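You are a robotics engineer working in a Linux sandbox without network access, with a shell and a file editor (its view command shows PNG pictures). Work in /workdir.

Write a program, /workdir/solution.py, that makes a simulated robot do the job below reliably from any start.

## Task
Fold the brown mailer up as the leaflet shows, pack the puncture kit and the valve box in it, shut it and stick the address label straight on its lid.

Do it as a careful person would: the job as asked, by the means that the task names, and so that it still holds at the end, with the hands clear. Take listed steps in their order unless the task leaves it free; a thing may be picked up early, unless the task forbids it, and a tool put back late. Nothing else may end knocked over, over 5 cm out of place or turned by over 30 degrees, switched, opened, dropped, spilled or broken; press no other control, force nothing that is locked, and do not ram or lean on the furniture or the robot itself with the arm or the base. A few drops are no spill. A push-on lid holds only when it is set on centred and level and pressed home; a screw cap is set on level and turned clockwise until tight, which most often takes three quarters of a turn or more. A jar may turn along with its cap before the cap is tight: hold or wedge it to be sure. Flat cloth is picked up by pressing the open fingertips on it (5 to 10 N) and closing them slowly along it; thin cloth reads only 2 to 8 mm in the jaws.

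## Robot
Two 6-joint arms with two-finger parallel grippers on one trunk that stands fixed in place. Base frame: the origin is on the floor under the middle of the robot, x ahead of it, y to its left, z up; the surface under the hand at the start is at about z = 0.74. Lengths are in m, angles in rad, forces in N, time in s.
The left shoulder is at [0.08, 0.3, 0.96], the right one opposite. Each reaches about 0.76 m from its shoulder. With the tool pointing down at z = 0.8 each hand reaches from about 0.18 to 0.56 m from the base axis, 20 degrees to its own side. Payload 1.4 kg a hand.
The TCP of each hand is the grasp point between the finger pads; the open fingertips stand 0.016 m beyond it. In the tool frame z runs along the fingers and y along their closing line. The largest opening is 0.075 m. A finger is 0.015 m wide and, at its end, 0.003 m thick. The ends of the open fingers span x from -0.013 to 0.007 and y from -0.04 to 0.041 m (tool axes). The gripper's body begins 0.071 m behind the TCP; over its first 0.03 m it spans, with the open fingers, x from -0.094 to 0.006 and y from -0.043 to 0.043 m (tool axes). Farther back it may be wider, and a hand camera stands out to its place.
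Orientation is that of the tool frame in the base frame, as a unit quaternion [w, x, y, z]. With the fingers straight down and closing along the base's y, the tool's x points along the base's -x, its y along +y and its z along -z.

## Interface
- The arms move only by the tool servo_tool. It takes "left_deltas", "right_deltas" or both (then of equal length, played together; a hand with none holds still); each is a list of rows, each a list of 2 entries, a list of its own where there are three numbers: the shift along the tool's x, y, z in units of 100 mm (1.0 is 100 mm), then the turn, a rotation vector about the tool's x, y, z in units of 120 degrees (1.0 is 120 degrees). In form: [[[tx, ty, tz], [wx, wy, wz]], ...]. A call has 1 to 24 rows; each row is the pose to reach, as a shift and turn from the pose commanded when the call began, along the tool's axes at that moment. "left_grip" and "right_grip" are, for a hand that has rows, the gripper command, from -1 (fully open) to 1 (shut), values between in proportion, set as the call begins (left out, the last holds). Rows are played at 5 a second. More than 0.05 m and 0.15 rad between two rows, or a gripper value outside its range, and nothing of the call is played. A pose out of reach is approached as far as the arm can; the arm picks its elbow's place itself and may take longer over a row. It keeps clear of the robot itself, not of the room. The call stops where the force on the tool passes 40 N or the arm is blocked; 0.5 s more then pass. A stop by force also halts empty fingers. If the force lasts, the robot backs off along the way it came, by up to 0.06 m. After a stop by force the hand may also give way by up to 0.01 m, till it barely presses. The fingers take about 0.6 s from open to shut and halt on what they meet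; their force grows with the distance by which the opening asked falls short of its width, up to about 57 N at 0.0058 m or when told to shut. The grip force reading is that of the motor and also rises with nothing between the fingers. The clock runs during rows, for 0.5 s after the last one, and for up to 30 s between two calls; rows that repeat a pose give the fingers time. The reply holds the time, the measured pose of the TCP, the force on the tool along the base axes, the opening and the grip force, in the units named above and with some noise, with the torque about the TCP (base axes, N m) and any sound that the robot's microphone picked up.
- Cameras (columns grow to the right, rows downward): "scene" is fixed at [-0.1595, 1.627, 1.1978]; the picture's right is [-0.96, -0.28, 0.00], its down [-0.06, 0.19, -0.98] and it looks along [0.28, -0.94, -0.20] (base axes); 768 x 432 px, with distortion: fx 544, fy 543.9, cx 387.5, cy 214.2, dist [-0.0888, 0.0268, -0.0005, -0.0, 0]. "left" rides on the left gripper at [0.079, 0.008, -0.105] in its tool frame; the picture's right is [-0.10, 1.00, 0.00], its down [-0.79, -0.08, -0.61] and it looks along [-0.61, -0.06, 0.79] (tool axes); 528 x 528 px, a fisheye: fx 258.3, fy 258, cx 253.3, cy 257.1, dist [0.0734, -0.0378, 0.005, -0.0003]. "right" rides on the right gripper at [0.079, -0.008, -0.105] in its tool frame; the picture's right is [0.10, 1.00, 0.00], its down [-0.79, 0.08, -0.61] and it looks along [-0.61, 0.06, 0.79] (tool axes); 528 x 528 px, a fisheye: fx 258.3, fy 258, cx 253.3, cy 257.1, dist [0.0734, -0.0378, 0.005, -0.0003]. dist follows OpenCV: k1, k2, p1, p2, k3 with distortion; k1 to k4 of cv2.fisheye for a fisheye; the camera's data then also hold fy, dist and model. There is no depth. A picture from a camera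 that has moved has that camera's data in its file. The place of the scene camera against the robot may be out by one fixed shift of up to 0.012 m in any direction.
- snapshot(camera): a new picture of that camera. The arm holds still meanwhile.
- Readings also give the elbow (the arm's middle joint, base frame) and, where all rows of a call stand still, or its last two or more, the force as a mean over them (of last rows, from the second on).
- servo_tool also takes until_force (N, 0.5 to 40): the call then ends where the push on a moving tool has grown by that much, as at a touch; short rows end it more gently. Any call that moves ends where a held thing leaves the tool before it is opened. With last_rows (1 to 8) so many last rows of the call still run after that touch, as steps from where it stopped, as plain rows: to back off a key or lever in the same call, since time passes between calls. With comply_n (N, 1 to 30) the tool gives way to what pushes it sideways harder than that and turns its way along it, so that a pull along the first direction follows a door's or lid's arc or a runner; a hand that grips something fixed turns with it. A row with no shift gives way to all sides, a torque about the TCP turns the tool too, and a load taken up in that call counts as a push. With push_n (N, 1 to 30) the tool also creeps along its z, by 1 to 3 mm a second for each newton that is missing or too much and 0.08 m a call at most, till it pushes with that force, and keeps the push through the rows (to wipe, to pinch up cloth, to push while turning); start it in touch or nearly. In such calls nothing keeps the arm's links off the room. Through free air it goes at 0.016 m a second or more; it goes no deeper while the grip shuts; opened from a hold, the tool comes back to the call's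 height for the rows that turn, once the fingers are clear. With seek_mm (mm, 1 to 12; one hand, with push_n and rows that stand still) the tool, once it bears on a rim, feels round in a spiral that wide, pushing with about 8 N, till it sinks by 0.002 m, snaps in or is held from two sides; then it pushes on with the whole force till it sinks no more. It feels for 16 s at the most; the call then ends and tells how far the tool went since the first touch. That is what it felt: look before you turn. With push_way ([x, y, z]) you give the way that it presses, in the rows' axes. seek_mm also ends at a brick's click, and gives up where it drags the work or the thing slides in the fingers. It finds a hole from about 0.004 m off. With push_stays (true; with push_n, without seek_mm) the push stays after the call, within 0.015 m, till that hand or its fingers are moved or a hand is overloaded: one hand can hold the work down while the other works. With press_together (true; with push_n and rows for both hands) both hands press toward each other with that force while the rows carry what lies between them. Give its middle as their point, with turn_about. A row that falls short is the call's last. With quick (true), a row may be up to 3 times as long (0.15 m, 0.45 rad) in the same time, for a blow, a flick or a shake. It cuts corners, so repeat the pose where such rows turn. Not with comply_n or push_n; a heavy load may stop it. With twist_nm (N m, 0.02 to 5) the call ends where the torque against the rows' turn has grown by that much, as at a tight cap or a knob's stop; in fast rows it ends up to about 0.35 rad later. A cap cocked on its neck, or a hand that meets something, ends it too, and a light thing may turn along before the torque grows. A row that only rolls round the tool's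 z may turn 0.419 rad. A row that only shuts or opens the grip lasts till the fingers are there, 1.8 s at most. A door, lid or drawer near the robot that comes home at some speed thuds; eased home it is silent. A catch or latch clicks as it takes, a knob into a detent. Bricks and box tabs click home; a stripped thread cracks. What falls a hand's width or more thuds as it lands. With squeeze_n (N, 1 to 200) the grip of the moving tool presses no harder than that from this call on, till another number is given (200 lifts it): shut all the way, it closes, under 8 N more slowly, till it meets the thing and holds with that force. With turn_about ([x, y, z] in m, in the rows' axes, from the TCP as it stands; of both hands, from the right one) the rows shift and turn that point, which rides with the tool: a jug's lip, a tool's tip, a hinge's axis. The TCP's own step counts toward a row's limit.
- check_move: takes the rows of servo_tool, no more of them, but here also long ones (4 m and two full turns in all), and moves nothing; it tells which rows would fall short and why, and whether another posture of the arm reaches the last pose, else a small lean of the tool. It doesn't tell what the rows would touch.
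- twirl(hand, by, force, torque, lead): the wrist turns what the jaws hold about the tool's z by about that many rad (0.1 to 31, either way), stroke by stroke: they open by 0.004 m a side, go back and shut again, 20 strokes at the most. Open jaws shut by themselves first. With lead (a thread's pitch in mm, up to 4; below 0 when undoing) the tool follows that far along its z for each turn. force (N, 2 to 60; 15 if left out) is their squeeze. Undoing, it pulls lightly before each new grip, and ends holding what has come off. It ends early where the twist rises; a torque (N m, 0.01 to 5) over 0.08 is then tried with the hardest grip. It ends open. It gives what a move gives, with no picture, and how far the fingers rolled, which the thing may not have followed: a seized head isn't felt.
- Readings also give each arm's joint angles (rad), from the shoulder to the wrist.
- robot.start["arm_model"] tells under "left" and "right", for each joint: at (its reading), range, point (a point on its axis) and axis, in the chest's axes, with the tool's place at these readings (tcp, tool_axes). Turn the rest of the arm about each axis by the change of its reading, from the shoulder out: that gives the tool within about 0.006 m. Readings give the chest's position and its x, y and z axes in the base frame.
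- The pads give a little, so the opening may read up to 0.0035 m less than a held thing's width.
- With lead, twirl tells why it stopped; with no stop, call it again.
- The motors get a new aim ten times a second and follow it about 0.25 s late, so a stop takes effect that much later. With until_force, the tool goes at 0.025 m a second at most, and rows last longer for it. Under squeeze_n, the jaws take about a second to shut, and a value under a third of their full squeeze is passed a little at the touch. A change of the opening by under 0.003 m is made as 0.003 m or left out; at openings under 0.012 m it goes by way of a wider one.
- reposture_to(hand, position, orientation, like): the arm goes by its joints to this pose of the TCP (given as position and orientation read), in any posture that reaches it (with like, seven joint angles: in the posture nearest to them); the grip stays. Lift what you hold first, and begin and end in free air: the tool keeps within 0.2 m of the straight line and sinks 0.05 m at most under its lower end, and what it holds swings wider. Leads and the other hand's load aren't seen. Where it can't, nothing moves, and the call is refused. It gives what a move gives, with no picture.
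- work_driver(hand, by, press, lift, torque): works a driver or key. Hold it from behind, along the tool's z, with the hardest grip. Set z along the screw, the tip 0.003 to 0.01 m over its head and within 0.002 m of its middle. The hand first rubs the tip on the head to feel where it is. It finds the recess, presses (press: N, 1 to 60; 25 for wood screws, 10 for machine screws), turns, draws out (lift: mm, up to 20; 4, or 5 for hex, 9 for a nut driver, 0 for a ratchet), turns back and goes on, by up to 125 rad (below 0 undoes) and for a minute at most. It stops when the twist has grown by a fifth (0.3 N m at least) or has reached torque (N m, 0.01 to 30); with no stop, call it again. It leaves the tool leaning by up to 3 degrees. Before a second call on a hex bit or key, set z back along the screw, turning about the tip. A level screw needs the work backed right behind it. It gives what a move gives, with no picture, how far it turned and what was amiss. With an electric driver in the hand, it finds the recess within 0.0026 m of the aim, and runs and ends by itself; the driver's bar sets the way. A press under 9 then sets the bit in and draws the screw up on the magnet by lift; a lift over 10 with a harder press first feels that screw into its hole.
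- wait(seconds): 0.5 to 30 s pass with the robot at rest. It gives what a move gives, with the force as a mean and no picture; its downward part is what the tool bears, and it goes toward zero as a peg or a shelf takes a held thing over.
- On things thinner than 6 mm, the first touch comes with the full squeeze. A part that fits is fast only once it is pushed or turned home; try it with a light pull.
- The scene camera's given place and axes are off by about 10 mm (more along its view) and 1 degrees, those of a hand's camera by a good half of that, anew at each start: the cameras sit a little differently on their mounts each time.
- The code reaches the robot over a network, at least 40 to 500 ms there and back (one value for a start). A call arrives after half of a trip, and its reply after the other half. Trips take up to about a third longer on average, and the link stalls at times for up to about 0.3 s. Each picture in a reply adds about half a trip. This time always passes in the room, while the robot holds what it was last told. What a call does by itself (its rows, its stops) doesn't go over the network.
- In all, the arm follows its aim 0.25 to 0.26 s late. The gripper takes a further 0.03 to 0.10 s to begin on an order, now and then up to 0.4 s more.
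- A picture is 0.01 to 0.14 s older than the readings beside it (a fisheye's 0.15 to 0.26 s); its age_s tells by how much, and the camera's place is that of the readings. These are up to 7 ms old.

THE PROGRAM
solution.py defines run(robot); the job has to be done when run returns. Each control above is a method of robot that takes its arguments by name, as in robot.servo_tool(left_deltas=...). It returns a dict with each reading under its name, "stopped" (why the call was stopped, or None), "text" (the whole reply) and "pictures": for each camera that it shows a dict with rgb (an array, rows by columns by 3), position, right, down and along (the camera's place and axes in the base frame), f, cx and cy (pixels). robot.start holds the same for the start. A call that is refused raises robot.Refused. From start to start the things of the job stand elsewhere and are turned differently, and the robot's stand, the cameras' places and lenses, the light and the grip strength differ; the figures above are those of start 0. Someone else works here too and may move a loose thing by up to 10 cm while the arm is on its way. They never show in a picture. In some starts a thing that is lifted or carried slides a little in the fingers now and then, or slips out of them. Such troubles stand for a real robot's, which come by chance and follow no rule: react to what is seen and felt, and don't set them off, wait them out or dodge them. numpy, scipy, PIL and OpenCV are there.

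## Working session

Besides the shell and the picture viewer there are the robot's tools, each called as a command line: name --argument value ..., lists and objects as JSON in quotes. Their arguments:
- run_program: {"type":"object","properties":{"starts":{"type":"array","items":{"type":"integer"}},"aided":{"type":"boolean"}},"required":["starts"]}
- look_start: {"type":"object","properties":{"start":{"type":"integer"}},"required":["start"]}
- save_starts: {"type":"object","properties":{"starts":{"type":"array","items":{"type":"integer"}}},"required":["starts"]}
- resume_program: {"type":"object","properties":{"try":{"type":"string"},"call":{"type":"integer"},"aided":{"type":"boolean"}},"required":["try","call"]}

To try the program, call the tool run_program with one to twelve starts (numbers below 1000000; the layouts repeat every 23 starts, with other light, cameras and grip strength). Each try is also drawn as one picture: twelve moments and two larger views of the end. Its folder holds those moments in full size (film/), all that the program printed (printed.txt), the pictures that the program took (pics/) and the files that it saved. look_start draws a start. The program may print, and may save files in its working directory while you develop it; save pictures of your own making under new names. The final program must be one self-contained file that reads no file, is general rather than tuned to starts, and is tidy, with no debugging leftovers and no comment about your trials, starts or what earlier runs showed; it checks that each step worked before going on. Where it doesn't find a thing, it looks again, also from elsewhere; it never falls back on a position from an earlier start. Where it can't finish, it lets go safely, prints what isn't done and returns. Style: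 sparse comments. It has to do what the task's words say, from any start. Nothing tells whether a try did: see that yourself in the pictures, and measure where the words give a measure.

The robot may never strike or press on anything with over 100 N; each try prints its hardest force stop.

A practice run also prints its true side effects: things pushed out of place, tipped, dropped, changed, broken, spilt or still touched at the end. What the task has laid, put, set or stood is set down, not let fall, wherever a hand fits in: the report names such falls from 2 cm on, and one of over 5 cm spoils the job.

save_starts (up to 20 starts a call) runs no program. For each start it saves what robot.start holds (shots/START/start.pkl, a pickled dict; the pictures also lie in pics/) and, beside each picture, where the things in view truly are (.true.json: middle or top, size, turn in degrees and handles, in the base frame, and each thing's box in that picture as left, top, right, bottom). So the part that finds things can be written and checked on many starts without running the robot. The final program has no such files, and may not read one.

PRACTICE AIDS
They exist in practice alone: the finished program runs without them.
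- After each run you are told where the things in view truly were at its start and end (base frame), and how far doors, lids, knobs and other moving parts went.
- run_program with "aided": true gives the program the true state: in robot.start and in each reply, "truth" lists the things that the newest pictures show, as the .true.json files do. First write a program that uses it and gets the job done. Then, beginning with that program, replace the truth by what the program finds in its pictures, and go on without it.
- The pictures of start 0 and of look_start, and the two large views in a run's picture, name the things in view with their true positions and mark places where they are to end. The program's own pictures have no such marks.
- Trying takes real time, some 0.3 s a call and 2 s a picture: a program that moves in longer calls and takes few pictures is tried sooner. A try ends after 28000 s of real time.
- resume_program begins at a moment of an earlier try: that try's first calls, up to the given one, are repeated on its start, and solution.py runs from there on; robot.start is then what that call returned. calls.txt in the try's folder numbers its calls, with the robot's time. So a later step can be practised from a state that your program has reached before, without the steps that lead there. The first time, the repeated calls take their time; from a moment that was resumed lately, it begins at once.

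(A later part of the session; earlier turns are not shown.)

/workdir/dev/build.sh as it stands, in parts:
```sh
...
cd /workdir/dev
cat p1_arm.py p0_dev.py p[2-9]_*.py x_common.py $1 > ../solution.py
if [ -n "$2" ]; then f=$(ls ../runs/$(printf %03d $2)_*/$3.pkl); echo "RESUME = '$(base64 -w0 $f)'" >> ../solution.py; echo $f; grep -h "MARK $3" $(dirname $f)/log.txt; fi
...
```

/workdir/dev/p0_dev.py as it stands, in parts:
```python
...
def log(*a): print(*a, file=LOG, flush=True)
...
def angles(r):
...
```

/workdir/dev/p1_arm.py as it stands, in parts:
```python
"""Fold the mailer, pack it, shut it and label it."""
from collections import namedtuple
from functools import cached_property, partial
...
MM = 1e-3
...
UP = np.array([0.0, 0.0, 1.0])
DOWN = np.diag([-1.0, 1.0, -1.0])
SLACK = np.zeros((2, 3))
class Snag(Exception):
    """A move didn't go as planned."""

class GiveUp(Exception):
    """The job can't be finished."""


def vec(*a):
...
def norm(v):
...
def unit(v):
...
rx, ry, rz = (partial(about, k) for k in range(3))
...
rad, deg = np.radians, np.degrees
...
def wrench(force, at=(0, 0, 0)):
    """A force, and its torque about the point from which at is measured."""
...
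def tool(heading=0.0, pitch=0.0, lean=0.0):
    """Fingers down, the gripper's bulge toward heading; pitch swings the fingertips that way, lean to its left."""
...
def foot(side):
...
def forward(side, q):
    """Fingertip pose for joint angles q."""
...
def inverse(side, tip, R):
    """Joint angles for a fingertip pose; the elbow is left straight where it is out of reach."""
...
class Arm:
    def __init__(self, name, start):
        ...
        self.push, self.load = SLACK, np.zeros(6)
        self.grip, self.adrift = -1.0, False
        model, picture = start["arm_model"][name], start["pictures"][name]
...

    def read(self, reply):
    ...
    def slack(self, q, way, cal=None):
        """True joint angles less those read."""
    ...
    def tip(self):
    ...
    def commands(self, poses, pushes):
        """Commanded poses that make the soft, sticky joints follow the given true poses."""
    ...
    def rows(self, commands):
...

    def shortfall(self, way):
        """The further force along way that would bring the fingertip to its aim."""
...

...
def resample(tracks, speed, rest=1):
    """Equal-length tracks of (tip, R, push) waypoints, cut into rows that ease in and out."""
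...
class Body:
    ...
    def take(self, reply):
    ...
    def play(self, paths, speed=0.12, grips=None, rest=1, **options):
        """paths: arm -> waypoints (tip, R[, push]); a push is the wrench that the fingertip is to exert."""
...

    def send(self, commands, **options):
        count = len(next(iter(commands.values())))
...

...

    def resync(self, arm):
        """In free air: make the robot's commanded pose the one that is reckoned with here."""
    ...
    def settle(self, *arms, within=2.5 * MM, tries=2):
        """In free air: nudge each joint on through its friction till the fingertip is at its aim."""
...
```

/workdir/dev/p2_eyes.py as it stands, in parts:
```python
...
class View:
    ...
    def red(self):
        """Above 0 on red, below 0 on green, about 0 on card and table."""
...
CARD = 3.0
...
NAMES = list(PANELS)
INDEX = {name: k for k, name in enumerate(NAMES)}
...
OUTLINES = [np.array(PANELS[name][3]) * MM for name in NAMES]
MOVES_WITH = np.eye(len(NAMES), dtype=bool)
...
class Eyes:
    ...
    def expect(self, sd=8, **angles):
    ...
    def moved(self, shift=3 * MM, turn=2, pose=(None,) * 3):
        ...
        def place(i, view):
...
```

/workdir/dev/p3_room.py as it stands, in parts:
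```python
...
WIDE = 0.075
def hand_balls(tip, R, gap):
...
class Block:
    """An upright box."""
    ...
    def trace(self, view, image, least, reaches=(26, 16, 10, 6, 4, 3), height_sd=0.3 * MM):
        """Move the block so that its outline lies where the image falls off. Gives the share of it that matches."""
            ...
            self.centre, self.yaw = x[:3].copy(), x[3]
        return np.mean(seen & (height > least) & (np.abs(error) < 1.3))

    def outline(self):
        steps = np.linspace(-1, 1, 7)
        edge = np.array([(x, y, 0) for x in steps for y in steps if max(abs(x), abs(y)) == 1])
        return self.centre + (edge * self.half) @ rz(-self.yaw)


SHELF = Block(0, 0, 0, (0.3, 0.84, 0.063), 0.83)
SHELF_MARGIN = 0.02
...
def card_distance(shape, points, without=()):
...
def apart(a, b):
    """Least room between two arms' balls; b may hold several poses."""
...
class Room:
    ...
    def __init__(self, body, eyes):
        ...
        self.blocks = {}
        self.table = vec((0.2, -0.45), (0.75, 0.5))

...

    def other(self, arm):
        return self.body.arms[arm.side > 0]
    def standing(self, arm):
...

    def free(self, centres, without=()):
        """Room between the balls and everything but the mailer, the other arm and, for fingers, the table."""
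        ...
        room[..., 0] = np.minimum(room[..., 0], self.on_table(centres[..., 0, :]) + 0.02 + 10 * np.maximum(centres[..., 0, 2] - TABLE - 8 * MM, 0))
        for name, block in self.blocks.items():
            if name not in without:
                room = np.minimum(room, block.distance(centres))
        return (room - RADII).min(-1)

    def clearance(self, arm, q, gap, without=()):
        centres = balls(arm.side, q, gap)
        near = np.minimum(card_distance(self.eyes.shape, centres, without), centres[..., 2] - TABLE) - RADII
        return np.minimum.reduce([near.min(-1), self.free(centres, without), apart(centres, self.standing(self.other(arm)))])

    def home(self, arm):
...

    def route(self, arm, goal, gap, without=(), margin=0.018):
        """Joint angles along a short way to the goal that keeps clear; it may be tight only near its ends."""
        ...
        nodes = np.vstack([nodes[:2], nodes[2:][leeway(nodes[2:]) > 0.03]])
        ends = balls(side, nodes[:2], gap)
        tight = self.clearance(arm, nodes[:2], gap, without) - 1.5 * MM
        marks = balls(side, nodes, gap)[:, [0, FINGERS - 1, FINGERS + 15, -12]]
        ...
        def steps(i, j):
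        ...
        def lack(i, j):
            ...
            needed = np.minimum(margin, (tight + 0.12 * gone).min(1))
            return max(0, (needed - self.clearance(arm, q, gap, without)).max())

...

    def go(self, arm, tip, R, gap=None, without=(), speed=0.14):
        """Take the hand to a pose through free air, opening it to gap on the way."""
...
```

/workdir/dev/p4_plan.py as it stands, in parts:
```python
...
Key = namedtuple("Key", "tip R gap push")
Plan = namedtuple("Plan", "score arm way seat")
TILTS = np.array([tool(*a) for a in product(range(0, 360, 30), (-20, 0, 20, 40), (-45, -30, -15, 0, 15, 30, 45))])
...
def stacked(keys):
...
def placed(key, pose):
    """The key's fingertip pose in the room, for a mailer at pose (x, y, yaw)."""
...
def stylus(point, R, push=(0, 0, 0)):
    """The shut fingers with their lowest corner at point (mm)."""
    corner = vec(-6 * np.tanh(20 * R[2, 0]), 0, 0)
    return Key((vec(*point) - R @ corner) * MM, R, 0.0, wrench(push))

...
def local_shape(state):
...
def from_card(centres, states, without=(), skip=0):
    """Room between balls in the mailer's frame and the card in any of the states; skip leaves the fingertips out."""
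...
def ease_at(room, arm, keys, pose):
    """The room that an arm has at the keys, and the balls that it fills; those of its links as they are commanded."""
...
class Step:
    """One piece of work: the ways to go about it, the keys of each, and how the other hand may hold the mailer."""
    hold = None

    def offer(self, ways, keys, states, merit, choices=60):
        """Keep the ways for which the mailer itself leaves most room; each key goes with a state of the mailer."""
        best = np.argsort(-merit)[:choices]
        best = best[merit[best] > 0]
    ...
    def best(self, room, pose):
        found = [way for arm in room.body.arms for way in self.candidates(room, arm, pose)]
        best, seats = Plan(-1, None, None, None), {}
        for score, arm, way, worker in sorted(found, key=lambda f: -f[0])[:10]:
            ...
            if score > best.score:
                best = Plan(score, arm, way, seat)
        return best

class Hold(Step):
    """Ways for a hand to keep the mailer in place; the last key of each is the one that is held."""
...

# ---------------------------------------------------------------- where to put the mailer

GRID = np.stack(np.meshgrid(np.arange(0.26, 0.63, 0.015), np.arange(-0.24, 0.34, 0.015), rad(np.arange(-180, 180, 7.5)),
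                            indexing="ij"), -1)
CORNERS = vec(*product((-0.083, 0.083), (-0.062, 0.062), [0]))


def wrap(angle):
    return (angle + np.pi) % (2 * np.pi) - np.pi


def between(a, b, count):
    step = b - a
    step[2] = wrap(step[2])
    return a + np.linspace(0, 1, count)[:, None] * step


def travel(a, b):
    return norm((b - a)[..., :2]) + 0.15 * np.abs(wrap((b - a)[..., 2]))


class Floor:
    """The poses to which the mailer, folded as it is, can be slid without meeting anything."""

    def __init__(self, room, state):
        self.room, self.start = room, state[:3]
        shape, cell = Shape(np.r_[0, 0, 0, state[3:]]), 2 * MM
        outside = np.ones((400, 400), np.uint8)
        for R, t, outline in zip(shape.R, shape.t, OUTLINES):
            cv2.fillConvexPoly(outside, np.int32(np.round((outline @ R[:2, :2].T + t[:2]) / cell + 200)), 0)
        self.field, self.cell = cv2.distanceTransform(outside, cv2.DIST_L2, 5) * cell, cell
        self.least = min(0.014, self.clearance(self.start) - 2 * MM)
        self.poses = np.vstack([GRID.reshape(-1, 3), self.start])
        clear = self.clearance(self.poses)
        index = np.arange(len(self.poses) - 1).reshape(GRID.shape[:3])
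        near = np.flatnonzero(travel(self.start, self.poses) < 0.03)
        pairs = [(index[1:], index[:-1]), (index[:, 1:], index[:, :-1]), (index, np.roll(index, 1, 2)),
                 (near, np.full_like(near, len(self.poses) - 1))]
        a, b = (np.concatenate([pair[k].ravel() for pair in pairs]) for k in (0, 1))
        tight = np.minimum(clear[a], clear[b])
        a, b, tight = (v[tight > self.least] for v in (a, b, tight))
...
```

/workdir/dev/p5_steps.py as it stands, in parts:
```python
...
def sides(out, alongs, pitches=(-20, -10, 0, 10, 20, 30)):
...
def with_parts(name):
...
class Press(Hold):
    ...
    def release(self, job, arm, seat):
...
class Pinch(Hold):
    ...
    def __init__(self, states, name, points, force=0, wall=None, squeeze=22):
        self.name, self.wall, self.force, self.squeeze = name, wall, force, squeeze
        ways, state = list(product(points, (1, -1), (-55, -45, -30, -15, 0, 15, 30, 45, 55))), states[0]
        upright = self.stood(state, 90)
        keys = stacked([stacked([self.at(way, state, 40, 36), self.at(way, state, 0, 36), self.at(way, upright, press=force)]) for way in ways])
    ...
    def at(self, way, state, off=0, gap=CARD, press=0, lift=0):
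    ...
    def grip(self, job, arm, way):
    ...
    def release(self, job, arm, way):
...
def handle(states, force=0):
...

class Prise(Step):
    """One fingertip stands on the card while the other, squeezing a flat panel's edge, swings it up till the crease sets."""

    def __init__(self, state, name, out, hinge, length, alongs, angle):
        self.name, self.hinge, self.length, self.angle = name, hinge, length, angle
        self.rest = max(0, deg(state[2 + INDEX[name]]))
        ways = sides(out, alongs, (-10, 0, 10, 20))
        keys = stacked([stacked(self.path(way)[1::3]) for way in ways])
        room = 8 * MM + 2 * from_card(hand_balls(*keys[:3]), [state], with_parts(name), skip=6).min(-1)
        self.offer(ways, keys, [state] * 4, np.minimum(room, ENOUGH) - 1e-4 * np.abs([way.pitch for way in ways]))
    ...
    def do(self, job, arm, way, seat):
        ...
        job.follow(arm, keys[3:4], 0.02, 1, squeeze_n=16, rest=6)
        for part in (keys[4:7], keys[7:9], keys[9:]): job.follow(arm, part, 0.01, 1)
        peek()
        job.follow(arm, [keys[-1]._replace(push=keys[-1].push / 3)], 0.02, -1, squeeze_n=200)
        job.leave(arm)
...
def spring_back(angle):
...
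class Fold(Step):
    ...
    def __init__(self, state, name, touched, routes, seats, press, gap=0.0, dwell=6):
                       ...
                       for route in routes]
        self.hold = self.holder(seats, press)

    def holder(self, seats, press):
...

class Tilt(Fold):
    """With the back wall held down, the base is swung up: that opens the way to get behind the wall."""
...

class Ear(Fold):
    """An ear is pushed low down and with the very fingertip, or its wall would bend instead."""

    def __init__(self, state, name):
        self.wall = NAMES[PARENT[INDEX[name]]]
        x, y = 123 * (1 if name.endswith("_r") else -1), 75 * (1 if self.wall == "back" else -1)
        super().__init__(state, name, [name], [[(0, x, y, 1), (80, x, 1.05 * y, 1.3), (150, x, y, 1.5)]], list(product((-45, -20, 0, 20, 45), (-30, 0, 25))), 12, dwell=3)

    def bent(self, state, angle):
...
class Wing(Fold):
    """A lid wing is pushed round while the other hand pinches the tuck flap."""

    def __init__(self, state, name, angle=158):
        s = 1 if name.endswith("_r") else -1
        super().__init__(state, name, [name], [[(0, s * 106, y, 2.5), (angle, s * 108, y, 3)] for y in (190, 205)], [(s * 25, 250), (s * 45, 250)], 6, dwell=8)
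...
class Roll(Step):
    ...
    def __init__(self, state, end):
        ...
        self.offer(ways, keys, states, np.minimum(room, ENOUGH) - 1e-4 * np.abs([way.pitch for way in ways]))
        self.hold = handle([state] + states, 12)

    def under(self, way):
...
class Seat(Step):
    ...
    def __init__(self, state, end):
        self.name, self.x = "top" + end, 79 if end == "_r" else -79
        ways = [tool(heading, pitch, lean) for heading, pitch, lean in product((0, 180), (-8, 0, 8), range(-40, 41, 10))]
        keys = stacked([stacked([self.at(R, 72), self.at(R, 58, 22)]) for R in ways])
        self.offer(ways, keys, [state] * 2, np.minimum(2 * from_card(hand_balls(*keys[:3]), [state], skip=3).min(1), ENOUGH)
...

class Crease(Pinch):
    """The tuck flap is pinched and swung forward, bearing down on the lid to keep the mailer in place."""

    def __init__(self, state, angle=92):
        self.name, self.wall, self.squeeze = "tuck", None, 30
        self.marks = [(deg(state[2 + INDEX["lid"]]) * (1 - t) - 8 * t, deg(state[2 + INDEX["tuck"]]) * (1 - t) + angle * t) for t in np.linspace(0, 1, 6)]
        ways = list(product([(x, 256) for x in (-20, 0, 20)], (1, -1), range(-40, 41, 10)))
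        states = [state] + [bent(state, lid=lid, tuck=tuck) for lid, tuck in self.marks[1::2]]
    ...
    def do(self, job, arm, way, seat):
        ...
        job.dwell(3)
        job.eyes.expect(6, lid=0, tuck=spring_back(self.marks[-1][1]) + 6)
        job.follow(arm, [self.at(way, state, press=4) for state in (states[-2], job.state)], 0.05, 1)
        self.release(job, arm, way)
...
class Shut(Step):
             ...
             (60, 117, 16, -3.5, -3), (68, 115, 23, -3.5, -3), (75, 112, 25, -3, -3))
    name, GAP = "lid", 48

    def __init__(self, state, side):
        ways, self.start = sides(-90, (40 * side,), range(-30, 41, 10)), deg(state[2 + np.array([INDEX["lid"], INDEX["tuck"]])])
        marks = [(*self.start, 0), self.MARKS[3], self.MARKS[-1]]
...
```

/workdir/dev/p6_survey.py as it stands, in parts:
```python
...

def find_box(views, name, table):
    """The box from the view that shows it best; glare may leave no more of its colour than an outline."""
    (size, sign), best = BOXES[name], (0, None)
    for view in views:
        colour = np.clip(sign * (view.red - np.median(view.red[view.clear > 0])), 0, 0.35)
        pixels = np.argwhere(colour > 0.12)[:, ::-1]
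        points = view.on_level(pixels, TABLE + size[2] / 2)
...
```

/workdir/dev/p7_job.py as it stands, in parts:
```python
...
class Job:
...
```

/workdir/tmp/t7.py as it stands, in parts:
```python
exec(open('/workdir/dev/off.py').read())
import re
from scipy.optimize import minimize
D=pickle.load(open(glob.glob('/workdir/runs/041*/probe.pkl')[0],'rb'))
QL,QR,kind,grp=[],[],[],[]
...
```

```bash
cd /workdir && df -h . | tail -1; du -sh runs; ls runs/060_start3/pics | head -30; ls runs/060_start3; head -12 runs/060_start3/calls.txt | cut -c1-150; cat runs/060_start3/log.txt | cut -c1-150 | head -8; grep -h -m3 "left the tool" runs/056*/log.txt | cut -c1-600
```

```text
/dev/vda        252G  2.5G   79G   4% /
903M	runs
000_left.json
000_left.png
000_right.json
000_right.png
000_scene.json
000_scene.png
005_left.json
005_left.png
007_left.json
007_left.png
010_left.json
010_left.png
014_right.json
014_right.png
016_right.json
016_right.png
018_right.json
018_right.png
021_scene.json
021_scene.png
calls.txt
film
film.png
log.txt
pics
printed.txt
rec.pkl
solution.py
survey.pkl
1 3.5 s servo_tool
2 6.5 s servo_tool
3 8.1 s servo_tool
4 8.2 s snapshot
5 10.5 s servo_tool
6 10.6 s snapshot
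7 12.9 s servo_tool
8 12.9 s snapshot
9 16.9 s servo_tool
10 18.5 s servo_tool
11 18.6 s snapshot
12 20.9 s servo_tool
   route [0, 1] cost 0.33 tight [ 80.2 119.3]
1 l [269.5 340.3 230.9] e [-0.5  0.3  0.9] F [1. 0. 1.] g 74.9/0  mailer=(555, -11, 741, 70, 0) kit=(244, 245, 748, 178, 0) box=(474, 223, 748, -49, 0
   route [0, 1] cost 0.27 tight [153.5 119.3]
2 r [ 270.6 -341.7  229.5] e [ 0.6 -1.7 -0.5] F [2. 1. 1.] g 74.9/0  
   route [0, 1] cost 0.11 tight [119.3 157.3]
3 l [329.5 328.9 289.9] e [-0.5 -1.1 -0.1] F [-1.  0. -1.] g 74.9/0  
4 snap left 
   route [0, 1] cost 0.20 tight [157.3 157.5]
   !! stopped in row 4 (right hand): the held thing left the tool; the commanded pose is now the measured one ['stopped in row 4 (right hand): the held thing left the tool; the commanded pose is now the measured one']
```

```bash
cd /workdir/dev && cp -r ../dev ../dev_bak5 && python3 - <<'EOF'
def sub(f,a,b,new,incl=False):
    s=open(f).read(); i=s.index(a); j=s.index(b,i) if b else len(s)
    open(f,'w').write(s[:i]+new+s[j:])
def rep(f,a,b):
    s=open(f).read(); assert s.count(a)==1,(f,a,s.count(a)); open(f,'w').write(s.replace(a,b))

# ---- arm: stops
sub('p1_arm.py','    def send(self','    def resync(','''    def send(self, commands, again=3, **options):
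        count = len(next(iter(commands.values())))
        for part in np.array_split(np.arange(count), -(-count // 24)):
            call = dict(options)
            for arm, poses in commands.items():
                call[arm.name + "_deltas"] = arm.rows([poses[k] for k in part])
                call[arm.name + "_grip"] = arm.grip
                arm.command = poses[part[-1]]
            self.take(self.robot.servo_tool(**call))
            trace(self, list(commands))  # DEV
            stopped = self.reply["stopped"]
            row = re.search(r"row (\\d+).*left the tool", stopped or "")
            if row and again and not any(arm.laden for arm in self.arms):
                return self.send(self.rejoin(commands, part[min(int(row[1]), len(part)) - 1]), again - 1, **options)
            if stopped or "out of reach" in self.reply["text"]:
                for arm in self.arms if stopped else commands:
                    arm.lose_command()
                raise Snag(stopped or "out of reach")

    def rejoin(self, commands, row):
        """A stop has reset both arms' commands: the rows that lead back to them and go on from the given one."""
        rest = {arm: commands[arm][row:] if arm in commands else [arm.command] for arm in self.arms}
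        for arm in self.arms:
            arm.command, arm.adrift = forward(arm.side, arm.q), True
        back = resample([[(*arm.command, SLACK), (*rest[arm][0], SLACK)] for arm in self.arms], 0.06, 0)
        count = max(map(len, rest.values()))
        return {arm: [r[:2] for r in rows] + (rest[arm] * count)[:count] for arm, rows in zip(self.arms, back)}

''')
rep('p1_arm.py','''    def shortfall(self''','''    def lose_command(self):
        """After a call that was cut short, take the command to lie where the arm is."""
        self.command = forward(self.side, self.q)
        self.push, self.load, self.lead = SLACK, np.zeros(6), np.zeros(6)
        self.aim, self.adrift = self.pose, True

    def shortfall(self''')
rep('p1_arm.py','self.grip, self.adrift = -1.0, False','self.grip, self.adrift, self.laden = -1.0, False, False')
rep('p1_arm.py','from collections import namedtuple','import re\nfrom collections import namedtuple\nfrom copy import copy')

# ---- room
sub('p3_room.py','    def outline(self):','SHELF = ','''    def outline(self):
        corners = vec((1, 1, 0), (-1, 1, 0), (-1, -1, 0), (1, -1, 0)) * self.half
        edges = [np.linspace(a, b, int(norm(b - a) / 0.015) + 2) for a, b in zip(corners, np.roll(corners, 1, 0))]
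        return self.centre + np.vstack(edges) @ rz(-self.yaw)


''')
sub('p3_room.py','        self.table = vec(','    def other(','''        self.table = Block(0.5, 0, 0, (0.7, 1, 0))

    def without(self, *names):
        room = copy(self)
        room.blocks = {name: block for name, block in self.blocks.items() if name not in names}
        return room

    def on_table(self, points):
        """How far the points are inside the table's edge."""
        return (self.table.half - np.abs((points - self.table.centre) @ rz(self.table.yaw)))[..., :2].min(-1)

''')
s=open('p3_room.py').read()
s=s.replace('''    def free(self, centres, without=()):''','''    def free(self, centres):''')
s=s.replace('''        for name, block in self.blocks.items():
            if name not in without:
                room = np.minimum(room, block.distance(centres))
''','''        for block in self.blocks.values():
            room = np.minimum(room, block.distance(centres))
''')
s=s.replace("def clearance(self, arm, q, gap, without=()):","def clearance(self, arm, q, gap):").replace("card_distance(self.eyes.shape, centres, without)","card_distance(self.eyes.shape, centres)").replace("self.free(centres, without)","self.free(centres)")
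s=s.replace("def route(self, arm, goal, gap, without=(), margin=0.018):","def route(self, arm, goal, gap, margin=0.018):").replace("nodes[:2], gap, without)","nodes[:2], gap)").replace("q, gap, without)","q, gap)")
open('p3_room.py','w').write(s)
sub('p3_room.py','    def go(self',None,'''    def go(self, arm, tip, R, gap=None, speed=0.14):
        """Take the hand to a pose through free air, opening it to gap once it is clear of things."""
        def roomy(q):
            return np.minimum(self.clearance(arm, q, arm.gap), self.clearance(arm, q, gap)) > 0.014

        if gap is not None and abs(gap - arm.gap) > 4 * MM and not roomy(inverse(arm.side, *arm.aim)):
            way = self.route(arm, self.home(arm), arm.gap)
            self.body.play({arm: list(zip(*forward(arm.side, way[:roomy(way).argmax() + 1])))}, speed)
        way = self.route(arm, (tip, R), arm.gap if gap is None else gap)
        self.body.play({arm: list(zip(*forward(arm.side, way)))}, speed, None if gap is None else {arm: 1 - 2 * gap / WIDE})
''')

# ---- plan
rep('p4_plan.py','''    hold = None

''','''    hold = None
    # The room that it wants, and poses of the mailer (x, y, yaw in degrees) near which it tends to have it.
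    need, spots = 0.016, [(0.42, 0.04, -90)]

''')
sub('p4_plan.py','# ---------------------------------------------------------------- where to put',None,'''# ---------------------------------------------------------------- where to put the mailer

GRID = np.stack(np.meshgrid(np.arange(0.27, 0.64, 0.015), np.arange(-0.245, 0.36, 0.015), rad(np.arange(-180, 180, 7.5)),
                            indexing="ij"), -1)


def wrap(angle):
    return (angle + np.pi) % (2 * np.pi) - np.pi


def between(a, b, count):
    step = b - a
    step[2] = wrap(step[2])
    return a + np.linspace(0, 1, count)[:, None] * step


def travel(a, b):
    return norm((b - a)[..., :2]) + 0.15 * np.abs(wrap((b - a)[..., 2]))


def lack_of_room(steps, room, pose, enough=np.inf):
    """By how much the tightest of the steps falls short; the reckoning ends once that passes enough."""
    lack = -np.inf
    for step in steps:
        if lack < enough:
            lack = max(lack, step.need - step.best(room, pose).score)
    return lack


class Floor:
    """The poses to which the mailer, folded as it is, can be slid without meeting anything."""

    def __init__(self, room, state):
        self.room, self.start = room, state[:3]
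        shape, outside = local_shape(state), np.ones((400, 400), np.uint8)
        for R, t, outline in zip(shape.R, shape.t, OUTLINES):
            cv2.fillConvexPoly(outside, np.int32(np.round((outline @ R[:2, :2].T + t[:2]) / (2 * MM) + 200)), 0)
        self.field = cv2.distanceTransform(outside, cv2.DIST_L2, 5) * 2 * MM
        self.feet = vec(*product((-0.083, 0.083), (-0.062, 0.062), [0]), shape.at("back", 0, 116) * vec(1, 1, 0))
        self.things = np.vstack([block.outline() for block in room.blocks.values()] + [vec(0.1, 0, 0)])
        self.poses = np.vstack([GRID.reshape(-1, 3), self.start])
        clear = np.concatenate([self.clearance(part) for part in np.array_split(self.poses, 20)])
        index = np.arange(len(self.poses) - 1).reshape(GRID.shape[:3])
        near = np.flatnonzero(travel(self.start, self.poses) < 0.03)
        pairs = [(index[1:], index[:-1]), (index[:, 1:], index[:, :-1]), (index, np.roll(index, 1, 2)),
                 (near, np.full_like(near, len(self.poses) - 1))]
        a, b = (np.concatenate([pair[k].ravel() for pair in pairs]) for k in (0, 1))
        tight = np.minimum(clear[a], clear[b])
        a, b, tight = (v[tight > min(0.012, clear[-1] - 2 * MM)] for v in (a, b, tight))
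        cost = (travel(self.poses[a], self.poses[b]) + 1e-6) * (1 + 200 * np.maximum(0.025 - tight, 0))
        self.cost, self.before = dijkstra(coo_matrix((cost, (a, b)), (len(clear),) * 2), False, len(clear) - 1, True)
        self.cost[:-1][clear[:-1] < 0.014] = np.inf

    def distance(self, poses, points):
        """From the card, with the mailer at each pose, to the nearest of the points."""
        local = (points - poses[..., None, :]) @ rz(poses[..., 2])
        cells = np.clip(np.round(local[..., :2] / (2 * MM) + 200).astype(int), 0, 399)
        return self.field[cells[..., 1], cells[..., 0]].min(-1)

    def clearance(self, poses):
        feet = self.feet @ rz(-poses[..., 2]) + poses[..., None, :]
        return np.minimum(self.distance(poses, self.things), self.room.on_table(feet).min(-1) + 0.01)

    def way_to(self, goal):
        """Poses along a way to the goal, in as few straight slides as may be."""
        stops = [np.where(np.isfinite(self.cost), travel(goal, self.poses), np.inf).argmin()]
        while self.before[stops[-1]] >= 0:
            stops.append(self.before[stops[-1]])
        stops, way = self.poses[stops], [self.start]
        while len(stops) > 1:
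            for k, stop in enumerate(stops[:-1]):
                leg = between(way[-1], stop, int(travel(way[-1], stop) / 0.008) + 2)
                if self.clearance(leg).min() > min(self.clearance(stops[k:]).min(), 0.025) - 3 * MM:
                    break
            way, stops = way + list(leg[1:]), stops[:k + 1]
        return np.array(way)

    def place_for(self, steps):
        """A pose at which the steps have room, or the roomiest found; poses near one that fails are tried late."""
        spots = np.array(steps[0].spots) * (1, 1, rad(1))
        doubt = 0.3 * self.cost + travel(self.poses[:, None], spots).min(1)
        best = lack_of_room(steps, self.room, self.start), self.start
        for _ in range(30):
            k = doubt.argmin()
            if best[0] <= 0 or not np.isfinite(doubt[k]):
                break
            lack = lack_of_room(steps, self.room, self.poses[k], best[0])
            log("    try", self.poses[k] * (1e3, 1e3, deg(1)), "lack %.1f" % (lack * 1e3))  # DEV
            if lack < max(best[0] - MM, 1e-9):
                best = lack, self.poses[k]
            doubt += (0.02 + 5 * min(lack, 0.02)) * np.exp(-(travel(self.poses, self.poses[k]) / 0.05) ** 2)
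        return best[1]
''')
rep('p4_plan.py','''    corner = vec(-6 * np.tanh(20 * R[2, 0]), 0, 0)
    return Key((vec(*point) - R @ corner) * MM, R, 0.0, wrench(push))''','''    corner = -6 * np.tanh(20 * R[..., 2:, 0]) * R[..., 0]
    return Key((np.asarray(point) - corner) * MM, R, 0.0, wrench(push))''')
EOF
cat > p5b.txt <<'EOF'


class Slide:
    """A fingertip of each hand bears on the flat card and takes it along a way."""
    POINTS = {"base": [(x, y) for x in (-62, 62) for y in (-42, 42)], "back": [(-45, 90), (45, 90)],
              "lid": [(x, y) for x in (-50, 50) for y in (150, 212)],
              "outer_l": [(-115, -35), (-115, 35)], "outer_r": [(115, -35), (115, 35)]}
    LEANS = np.array([tool(*a) for a in product(range(-90, 91, 30), (-15, 0, 20, 35), (-25, 0, 25))])

    def __init__(self, room, state, poses):
        self.poses = poses
        flat = [name for name in self.POINTS if (np.abs(state[3:][MOVES_WITH[INDEX[name]][1:]]) < rad(10)).all()]
        points = vec(*[(*point, CARD) for name in flat for point in self.POINTS[name]])
        some, found = poses[np.linspace(0, len(poses) - 1, 5).astype(int)], []
        for arm in room.body.arms:
            keys = self.keys(arm, points[:, None, None], self.LEANS[:, None], some)
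            ease, centres = ease_at(room, arm, keys, some)
            ease = np.minimum(ease, 2 * room.on_table(centres[..., 0, :])).min(-1)
            ease = np.minimum(ease, 0.03) - 0.03 * (1 + self.LEANS[:, 2, 2])
            k = np.repeat(np.arange(len(points)), 12), np.argsort(-ease, 1)[:, :12].ravel()
            card = 2 * from_card(hand_balls(keys.tip[k], keys.R[k], 0.0), [state], skip=3).min(-1) + 4 * MM
            found.append((points[k[0]], self.LEANS[k[1]], np.minimum(ease[k], card), centres[k]))
        left, right = found
        lever = norm(left[0][:, None] - right[0]) * MM
        score = np.minimum(np.minimum.outer(left[2], right[2]), (lever - 0.13) / 2)
        for j in np.argsort(-score.max(0)):
            score[:, j] = np.min([score[:, j]] + [apart(left[3][:, k], right[3][j, k]) for k in range(len(some))], 0)
        best = np.unravel_index(score.argmax(), score.shape)
        self.score, self.seats = score[best], [(hand[0][k], hand[1][k]) for hand, k in zip(found, best)]

    @staticmethod
    def keys(arm, point, lean, poses):
        """The hand keeps its bearing to the arm while the card turns under it."""
        reach = placed(Key(point * MM, DOWN, 0, 0), poses)[0] - foot(arm.side)
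        return stylus(point, rz(np.arctan2(reach[..., 1], reach[..., 0]) - poses[..., 2]) @ lean, -5 * UP)

    def do(self, job):
        arms = job.body.arms
        job.park(arms[1])
        for arm, seat in zip(arms, self.seats):
            key = self.keys(arm, *seat, job.state[:3])
            job.approach(arm, slack(key)._replace(tip=key.tip + 10 * MM * UP))
        poses = self.poses + np.linspace(1, 0, len(self.poses))[:, None] * wrap(job.state[:3] - self.poses[0])
        tracks = {arm: placed(self.keys(arm, *seat, poses), poses) for arm, seat in zip(arms, self.seats)}

        def both(rows, lift, press, drag, speed):
            job.body.play({arm: [(tips[k] + lift * UP, R[k], wrench(drag * unit(np.gradient(tips, axis=0))[k] - press * UP)) for k in rows]
                           for arm, (tips, R) in tracks.items()}, speed)

        both([0], 0, 0, 0, 0.02)
        both([0], 0, 5, 0, 0.02)
        job.eyes.moved(8 * MM, 4, poses[-1])
        both(range(len(poses)), 0, 5, 2, 0.06)
        both([-1], 0, 0, 0, 0.03)
        both([-1], 0.02, 0, 0, 0.04)


class Carry:
    """The mailer is dragged along a way by its front wall."""

    def __init__(self, room, state, poses):
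        self.poses, self.hold, self.score = poses, handle([state]), -np.inf
        some = poses[np.linspace(0, len(poses) - 1, 7).astype(int)]
        for arm in room.body.arms:
            ease = np.min([self.hold.ease(room, arm, self.hold.keys, pose)[0].min(1) for pose in some], 0)
            ease = np.minimum(np.minimum(ease, self.hold.merit), 0.03) - 1e-4 * np.abs([way[0][0] for way in self.hold.ways])
            if ease.max() > self.score:
                self.score, self.arm, self.way = ease.max(), arm, self.hold.ways[ease.argmax()]

    def do(self, job):
        job.park(job.room.other(self.arm))
        self.hold.grip(job, self.arm, self.way)
        poses = self.poses + np.linspace(1, 0, len(self.poses))[:, None] * wrap(job.state[:3] - self.poses[0])
        key = self.hold.at(self.way, job.state, lift=5)
        job.eyes.moved(4 * MM, 3, poses[-1])
        job.body.play({self.arm: list(zip(*placed(key, poses)))}, 0.06)
        self.hold.release(job, self.arm, self.way)
EOF
python3 - <<'EOF'
s=open('/workdir/dev/p5_steps.py').read()
i=s.index('\n\nclass Prise(')
s=s[:i]+open('/workdir/dev/p5b.txt').read()+s[i:]
open('/workdir/dev/p5_steps.py','w').write(s)
EOF
rm p5b.txt; sed -n '/^class Move/,/^class Crease/p' p5_steps.py | head -5; grep -n "without" p5_steps.py p7_job.py | head
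```

```text
class Move(Step):
    """A small box is taken by its long sides and set down at one of the spots (centre, axes, cost), given in the mailer's frame."""

    def __init__(self, state, name, block, spots, pitches=(-15, 0, 15, 30)):
        self.name, self.block = name, block
```

```bash
cd /workdir/dev && cat > /workdir/tmp/ed.py <<'EOF'
import os; os.chdir('/workdir/dev')
def sub(f,a,b,new):
    s=open(f).read(); assert s.count(a)==1,(f,a,s.count(a)); i=s.index(a); j=s.index(b,i) if b else len(s)
    open(f,'w').write(s[:i]+new+s[j:])
def rep(f,a,b,n=1):
    s=open(f).read(); assert s.count(a)==n,(f,a,s.count(a)); open(f,'w').write(s.replace(a,b))
EOF
python3 - <<'EOF'
exec(open('/workdir/tmp/ed.py').read())
rep('p1_arm.py','self.grip, self.adrift, self.laden = -1.0, False, False','self.grip, self.adrift, self.cargo = -1.0, False, None')
rep('p1_arm.py','not any(arm.laden for arm in self.arms)','all(arm.cargo is None for arm in self.arms)')
rep('p3_room.py','''        return np.minimum.reduce([near.min(-1), self.free(centres), apart(centres, self.standing(self.other(arm)))])
''','''        room = [near.min(-1), self.free(centres), apart(centres, self.standing(self.other(arm)))]
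        if arm.cargo is not None:
            tip, R = forward(arm.side, q)
            points = tip[..., None, :] + arm.cargo @ np.swapaxes(R, -1, -2)
            room += [card_distance(self.eyes.shape, points).min(-1)] + [block.distance(points).min(-1) for block in self.blocks.values()]
        return np.min(room, 0)
''')
rep('p3_room.py','''        return np.mean(seen & (height > least) & (np.abs(error) < 1.3))''','''        return np.sum(seen & (height > least) & (np.abs(error) < 1.3)) / max(seen.sum(), 0.7 * len(seen))''')

f='p5_steps.py'
sub(f,'class Move(Step):','class Crease(','''class Move(Step):
    """A small box is taken by its long sides and set down at one of the spots (centre, axes, cost), given in the mailer's frame."""
    need, LIFT = 0.008, 19

    def __init__(self, state, name, block, spots, height, pitches):
        self.name, self.block, self.height = name, block, height
        self.lying = self.spot(state, *block.pose)
        ways = list(product(spots, (0, 180), pitches, (0, -12)))
        keys = stacked([stacked([self.at_start(way, 50), self.at_start(way), self.at_end(way, height), self.at_end(way, wider=8)]) for way in ways])
        room = 6 * MM + 2 * from_card(hand_balls(*keys[:3]), [state], skip=3).min(1)
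        self.offer(ways, keys, [state] * 4, np.minimum(room, 0.03) - [way[0][2] - 1e-4 * way[3] for way in ways], len(ways))

    @staticmethod
    def spot(state, x, y, yaw, cost=0):
        return rz(-state[2]) @ vec(x - state[0], y - state[1], 8 * MM), rz(yaw - state[2]), cost

    def key(self, way, centre, R, gap, push=0):
        pitch, along = way[2:]
        return Key(centre + R @ vec(along, 0, 6 * np.sin(rad(abs(pitch))) - 6) * MM, R @ tool(0, pitch), gap, wrench(-push * UP))

    def at_start(self, way, lift=0):
        return self.key(way, self.lying[0] + lift * MM * UP, self.lying[1] @ rz(rad(way[1])), WIDE)

    def at_end(self, way, lift=0, wider=0, push=0):
        centre, R, _ = way[0]
        return self.key(way, centre + lift * MM * (UP - R[:, 0] / 5), R, 2 * self.block.half[1] + wider * MM, push)

    def best(self, room, pose):
        return super().best(room.without(self.name), pose)

    def sight(self, job, view):
        block = find_box([view], self.name, job.room.table)
        if block is None:
            raise Missing(self.name)
        block.yaw = self.block.yaw + wrap(2 * (block.yaw - self.block.yaw)) / 2
        moved, job.room.blocks[self.name] = travel(block.pose, self.block.pose), block
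        log("  sight", self.name, (block.pose - self.block.pose) * (1e3, 1e3, deg(1)))  # DEV
        if moved > 0.03:
            raise Moved(self.name)
        self.block, self.lying = block, self.spot(job.state, *block.pose)

    def in_hand(self, job, arm, way, gripped):
        """The way, corrected for where along the jaws the box now sits; gripped is the view when they shut on it."""
        view, block = job.eyes.view(arm), copy(self.block)
        view.p, view.R = gripped.p, gripped.R
        share = block.trace(view, box_colour(view, self.name), 0.05, (20, 12, 8, 5, 3), 2 * MM)
        slid = (block.centre - self.block.centre) @ rz(self.block.yaw + rad(way[1]))[:, 0] / MM
        log("  in hand", share, slid)  # DEV
        if abs(arm.gap - 2 * block.half[1]) > 8 * MM:
            raise Missing(self.name)
        return way[:3] + (way[3] - slid * (share > 0.5),)

    def do(self, job, arm, way, seat):
        self.sight(job, job.approach(arm, self.at_start(way, 50)))
        job.follow(arm, [self.at_start(way, 30)], 0.04)
        job.body.settle(arm)
        job.follow(arm, [self.at_start(way)], 0.04)
        job.body.settle(arm)
        job.squeeze(arm, 9)
        if abs(arm.gap - 2 * self.block.half[1]) > 6 * MM:
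            raise Missing(self.name)
        gripped = job.eyes.view(arm)
        arm.cargo = (job.room.blocks.pop(self.name).outline() - 8 * MM * UP - arm.aim[0]) @ arm.aim[1]
        job.follow(arm, [self.at_start(way, self.LIFT)], 0.04, 1)
        job.room.go(arm, *placed(self.at_end(way, self.height), job.state))
        job.body.settle(arm)
        way = self.in_hand(job, arm, way, gripped)
        job.look(arm)
        job.follow(arm, [self.at_end(way, self.height - 5)], 0.03, 1)
        job.body.settle(arm, within=1.5 * MM)
        job.follow(arm, [self.at_end(way, 10), self.at_end(way, push=2)], 0.04, 1)
        job.unclasp(arm, arm.gap / MM + 9)
        centre, R = placed(Key(*way[0][:2], 0, 0), job.state)
        job.room.blocks[self.name] = Block(*centre[:2], np.arctan2(R[1, 0], R[0, 0]), 2 * self.block.half)
        job.follow(arm, [self.at_end(way, max(self.height, 40), 9)], 0.05)


def pack(state, name, block, x):
    """Into one half of the mailer, the hand leaning off the side wall and the lid."""
    step = Move(state, name, block, [(vec(x, 4, 15) * MM, rz(np.pi / 2) @ rx(rad(-10 * np.sign(x))), 0)], 80, (20, 25, 30, 35))
    step.spots = [(0.42, 0.08, -90)]
    return step


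''')
rep('p1_arm.py','''class GiveUp(''','''class Moved(Snag):
    """A thing is no longer where the plan had it."""


class Missing(Snag):
    """A thing has to be looked for."""


class GiveUp(''')
rep('p6_survey.py','''        colour = np.clip(sign * (view.red - np.median(view.red[view.clear > 0])), 0, 0.35)
''','''        colour = box_colour(view, name)
''')
rep('p6_survey.py','''    (size, sign), best = BOXES[name], (0, None)''','''    size, best = BOXES[name][0], (0, None)''')
rep('p6_survey.py','''def find_box(''','''def box_colour(view, name):
    return np.clip(BOXES[name][1] * (view.red - np.median(view.red[view.clear > 0])), 0, 0.35)


def find_box(''')

# steps: expected results, spots
rep(f,'''    def __init__(self, state, name, out, hinge, length, alongs, angle):
        self.name, self.hinge, self.length, self.angle = name, hinge, length, angle
        self.rest = max(0, deg(state[2 + INDEX[name]]))
        ways = sides(out, alongs, (-10, 0, 10, 20))
''','''    name, hinge, length = "front", 61.5, 55
    spots = [(0.4, 0.04, -55), (0.4, 0.02, -130), (0.38, 0.15, -45), (0.37, 0.14, -145), (0.48, 0.05, 5), (0.48, 0.05, 35),
             (0.48, 0.04, 150), (0.48, 0.04, 178)]

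    def __init__(self, state, angle):
        self.angle, self.after = angle, {"front": spring_back(angle)}
        self.rest = max(0, deg(state[2 + INDEX["front"]]))
        ways = sides(-90, (-60, -35, 35, 60), (-10, 0, 10, 20))
''')
rep(f,'''[state], with_parts(name), skip=6).min(-1)''','''[state], with_parts("front"), skip=6).min(-1)''')
rep(f,'''swings it up till the crease sets."""
''','''swings it up till the crease sets."""''')
rep(f,'''swings it up till the crease sets."""''','''swings it up till the crease sets."""
''')
rep(f,'''        for part in (keys[4:7], keys[7:9], keys[9:]): job.follow(arm, part, 0.01, 1)
        peek()
''','''        for part in (keys[4:7], keys[7:9], keys[9:]):
            job.follow(arm, part, 0.01, 1)
''')
rep(f,'''        self.hold = self.holder(seats, press)
''','''        self.hold, self.after = self.holder(seats, press), {name: max(spring_back(self.angles[-1]) + 5, self.angles[0])}
''')
sub(f,'class Tilt(Fold):','class Ear(Fold):','''class Front(Fold):
    spots = Prise.spots

    def __init__(self, state, angle):
        routes = [[(0, x, -108, 4), (60, x, -106, 4.5), (angle, x, -103, 5)] for x in (-35, 35)]
        super().__init__(state, "front", with_parts("front"), routes, list(product((-45, -20, 0, 20, 45), (10, 35))), 24, 0.03, 4)


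class Tilt(Fold):
    """With the back wall held down, the base is swung up: that opens the way to get behind the wall."""
    spots = Prise.spots

    def __init__(self, state, angle):
        routes = [[(0, x, -108, 1.5), (30, x, -106, 1.5), (angle, x, -100, 1.5)] for x in (-35, 35)]
        super().__init__(state, "back", with_parts("front"), routes, list(product((-50, -25, 0, 25, 50), (88, 98))), 20, 0.03, 4)

    def bent(self, state, angle):
        return np.r_[bent(state, back=angle), rad(angle)]


class Back(Fold):
    need, spots = 0.009, Prise.spots

    def __init__(self, state, angle):
        routes = [[(30, s * 90, 168, 1.5), (60, s * 80, 160, 1.5), (95, s * 55, 135, 2), (125, s * 20, 105, 4), (angle, s * 20, 105, 7)]
                  for s in (-1, 1)]
        super().__init__(state, "back", ["back", "lid", "wing_l", "wing_r"], routes, list(product((-115, 115), (-40, -15))), 14, dwell=25)


''')
rep(f,'''    def __init__(self, state, name):
        self.wall = NAMES''','''    need = 0.014

    def __init__(self, state, name, angle):
        self.wall = NAMES''')
rep(f,'or its wall would bend instead."""\n\n','or its wall would bend instead."""\n')
rep(f,'''        super().__init__(state, name, [name], [[(0, x, y, 1), (80, x, 1.05 * y, 1.3), (150, x, y, 1.5)]], list(product((-45, -20, 0, 20, 45), (-30, 0, 25))), 12, dwell=3)
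''','''        route = [(0, x, y, 1), (80, x, 1.05 * y, 1.3), (angle, x, y, 1.5)]
        super().__init__(state, name, [name], [route], list(product((-45, -20, 0, 20, 45), (-30, 0, 25))), 12, dwell=3)
''')
rep(f,'''pinches the tuck flap."""

    def __init__(self, state, name, angle=158):''','''pinches the tuck flap."""
    spots = [(0.36, 0.03, -92)]

    def __init__(self, state, name, angle):''')
rep(f,'''        self.hold = handle([state] + states, 12)
''','''        self.hold, self.after = handle([state] + states, 12), dict.fromkeys(parts, 88)
''')
rep(f,'''        self.name, self.x = "top" + end, 79 if end == "_r" else -79
''','''        self.name, self.x = "top" + end, 79 if end == "_r" else -79
        self.after = {name + end: 90 for name in ("outer", "top", "inner")}
''')
rep(f,'''        self.name, self.wall, self.force, self.squeeze = name, wall, force, squeeze
''','''        self.name, self.wall, self.force, self.squeeze = name, wall, force, squeeze
        self.after = {wall: 88} if wall else {}
''')
rep(f,'''keep the mailer in place."""

    def __init__(self, state, angle=92):
        self.name, self.wall, self.squeeze = "tuck", None, 30
''','''keep the mailer in place."""
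    spots = Wing.spots

    def __init__(self, state, angle):
        self.name, self.wall, self.squeeze, self.after = "tuck", None, 30, {"lid": 0, "tuck": spring_back(angle) + 6}
''')
rep(f,'''        job.eyes.expect(6, lid=0, tuck=spring_back(self.marks[-1][1]) + 6)
''','''        job.eyes.expect(6, **self.after)
''')
rep(f,'''    name, GAP = "lid", 48

    def __init__(self, state, side):
''','''    name, GAP, after = "lid", 48, {"lid": 85, "tuck": 92}
    need, spots = 0.012, [(0.35, 0.03, -95), (0.38, 0.18, -140), (0.38, -0.15, -40)]

    def __init__(self, state, side):
''')
rep('p4_plan.py','''    hold = None
''','''    hold, after = None, {}
''')
rep('p4_plan.py','''class Hold(Step):''','''class Either:
    """Steps that do the same; whichever has most room is taken."""

    def __init__(self, *steps):
        self.steps, self.need, self.spots = steps, steps[0].need, steps[0].spots

    def best(self, room, pose):
        return max((step.best(room, pose) for step in self.steps), key=lambda plan: plan.score)


class Hold(Step):''')
rep('p4_plan.py','Plan = namedtuple("Plan", "score arm way seat")','Plan = namedtuple("Plan", "score step arm way seat")')
rep('p4_plan.py','Plan(-1, None, None, None), {}','Plan(-1, self, None, None, None), {}')
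rep('p4_plan.py','Plan(score, arm, way, seat)','Plan(score, self, arm, way, seat)')
EOF
sed -n '/^class Prise/,/def path/p' p5_steps.py
```

```text
class Prise(Step):
    """One fingertip stands on the card while the other, squeezing a flat panel's edge, swings it up till the crease sets."""

    name, hinge, length = "front", 61.5, 55
    spots = [(0.4, 0.04, -55), (0.4, 0.02, -130), (0.38, 0.15, -45), (0.37, 0.14, -145), (0.48, 0.05, 5), (0.48, 0.05, 35),
             (0.48, 0.04, 150), (0.48, 0.04, 178)]

    def __init__(self, state, angle):
        self.angle, self.after = angle, {"front": spring_back(angle)}
        self.rest = max(0, deg(state[2 + INDEX["front"]]))
        ways = sides(-90, (-60, -35, 35, 60), (-10, 0, 10, 20))
        keys = stacked([stacked(self.path(way)[1::3]) for way in ways])
        room = 8 * MM + 2 * from_card(hand_balls(*keys[:3]), [state], with_parts("front"), skip=6).min(-1)
        self.offer(ways, keys, [state] * 4, np.minimum(room, ENOUGH) - 1e-4 * np.abs([way.pitch for way in ways]))

    def path(self, way):
```

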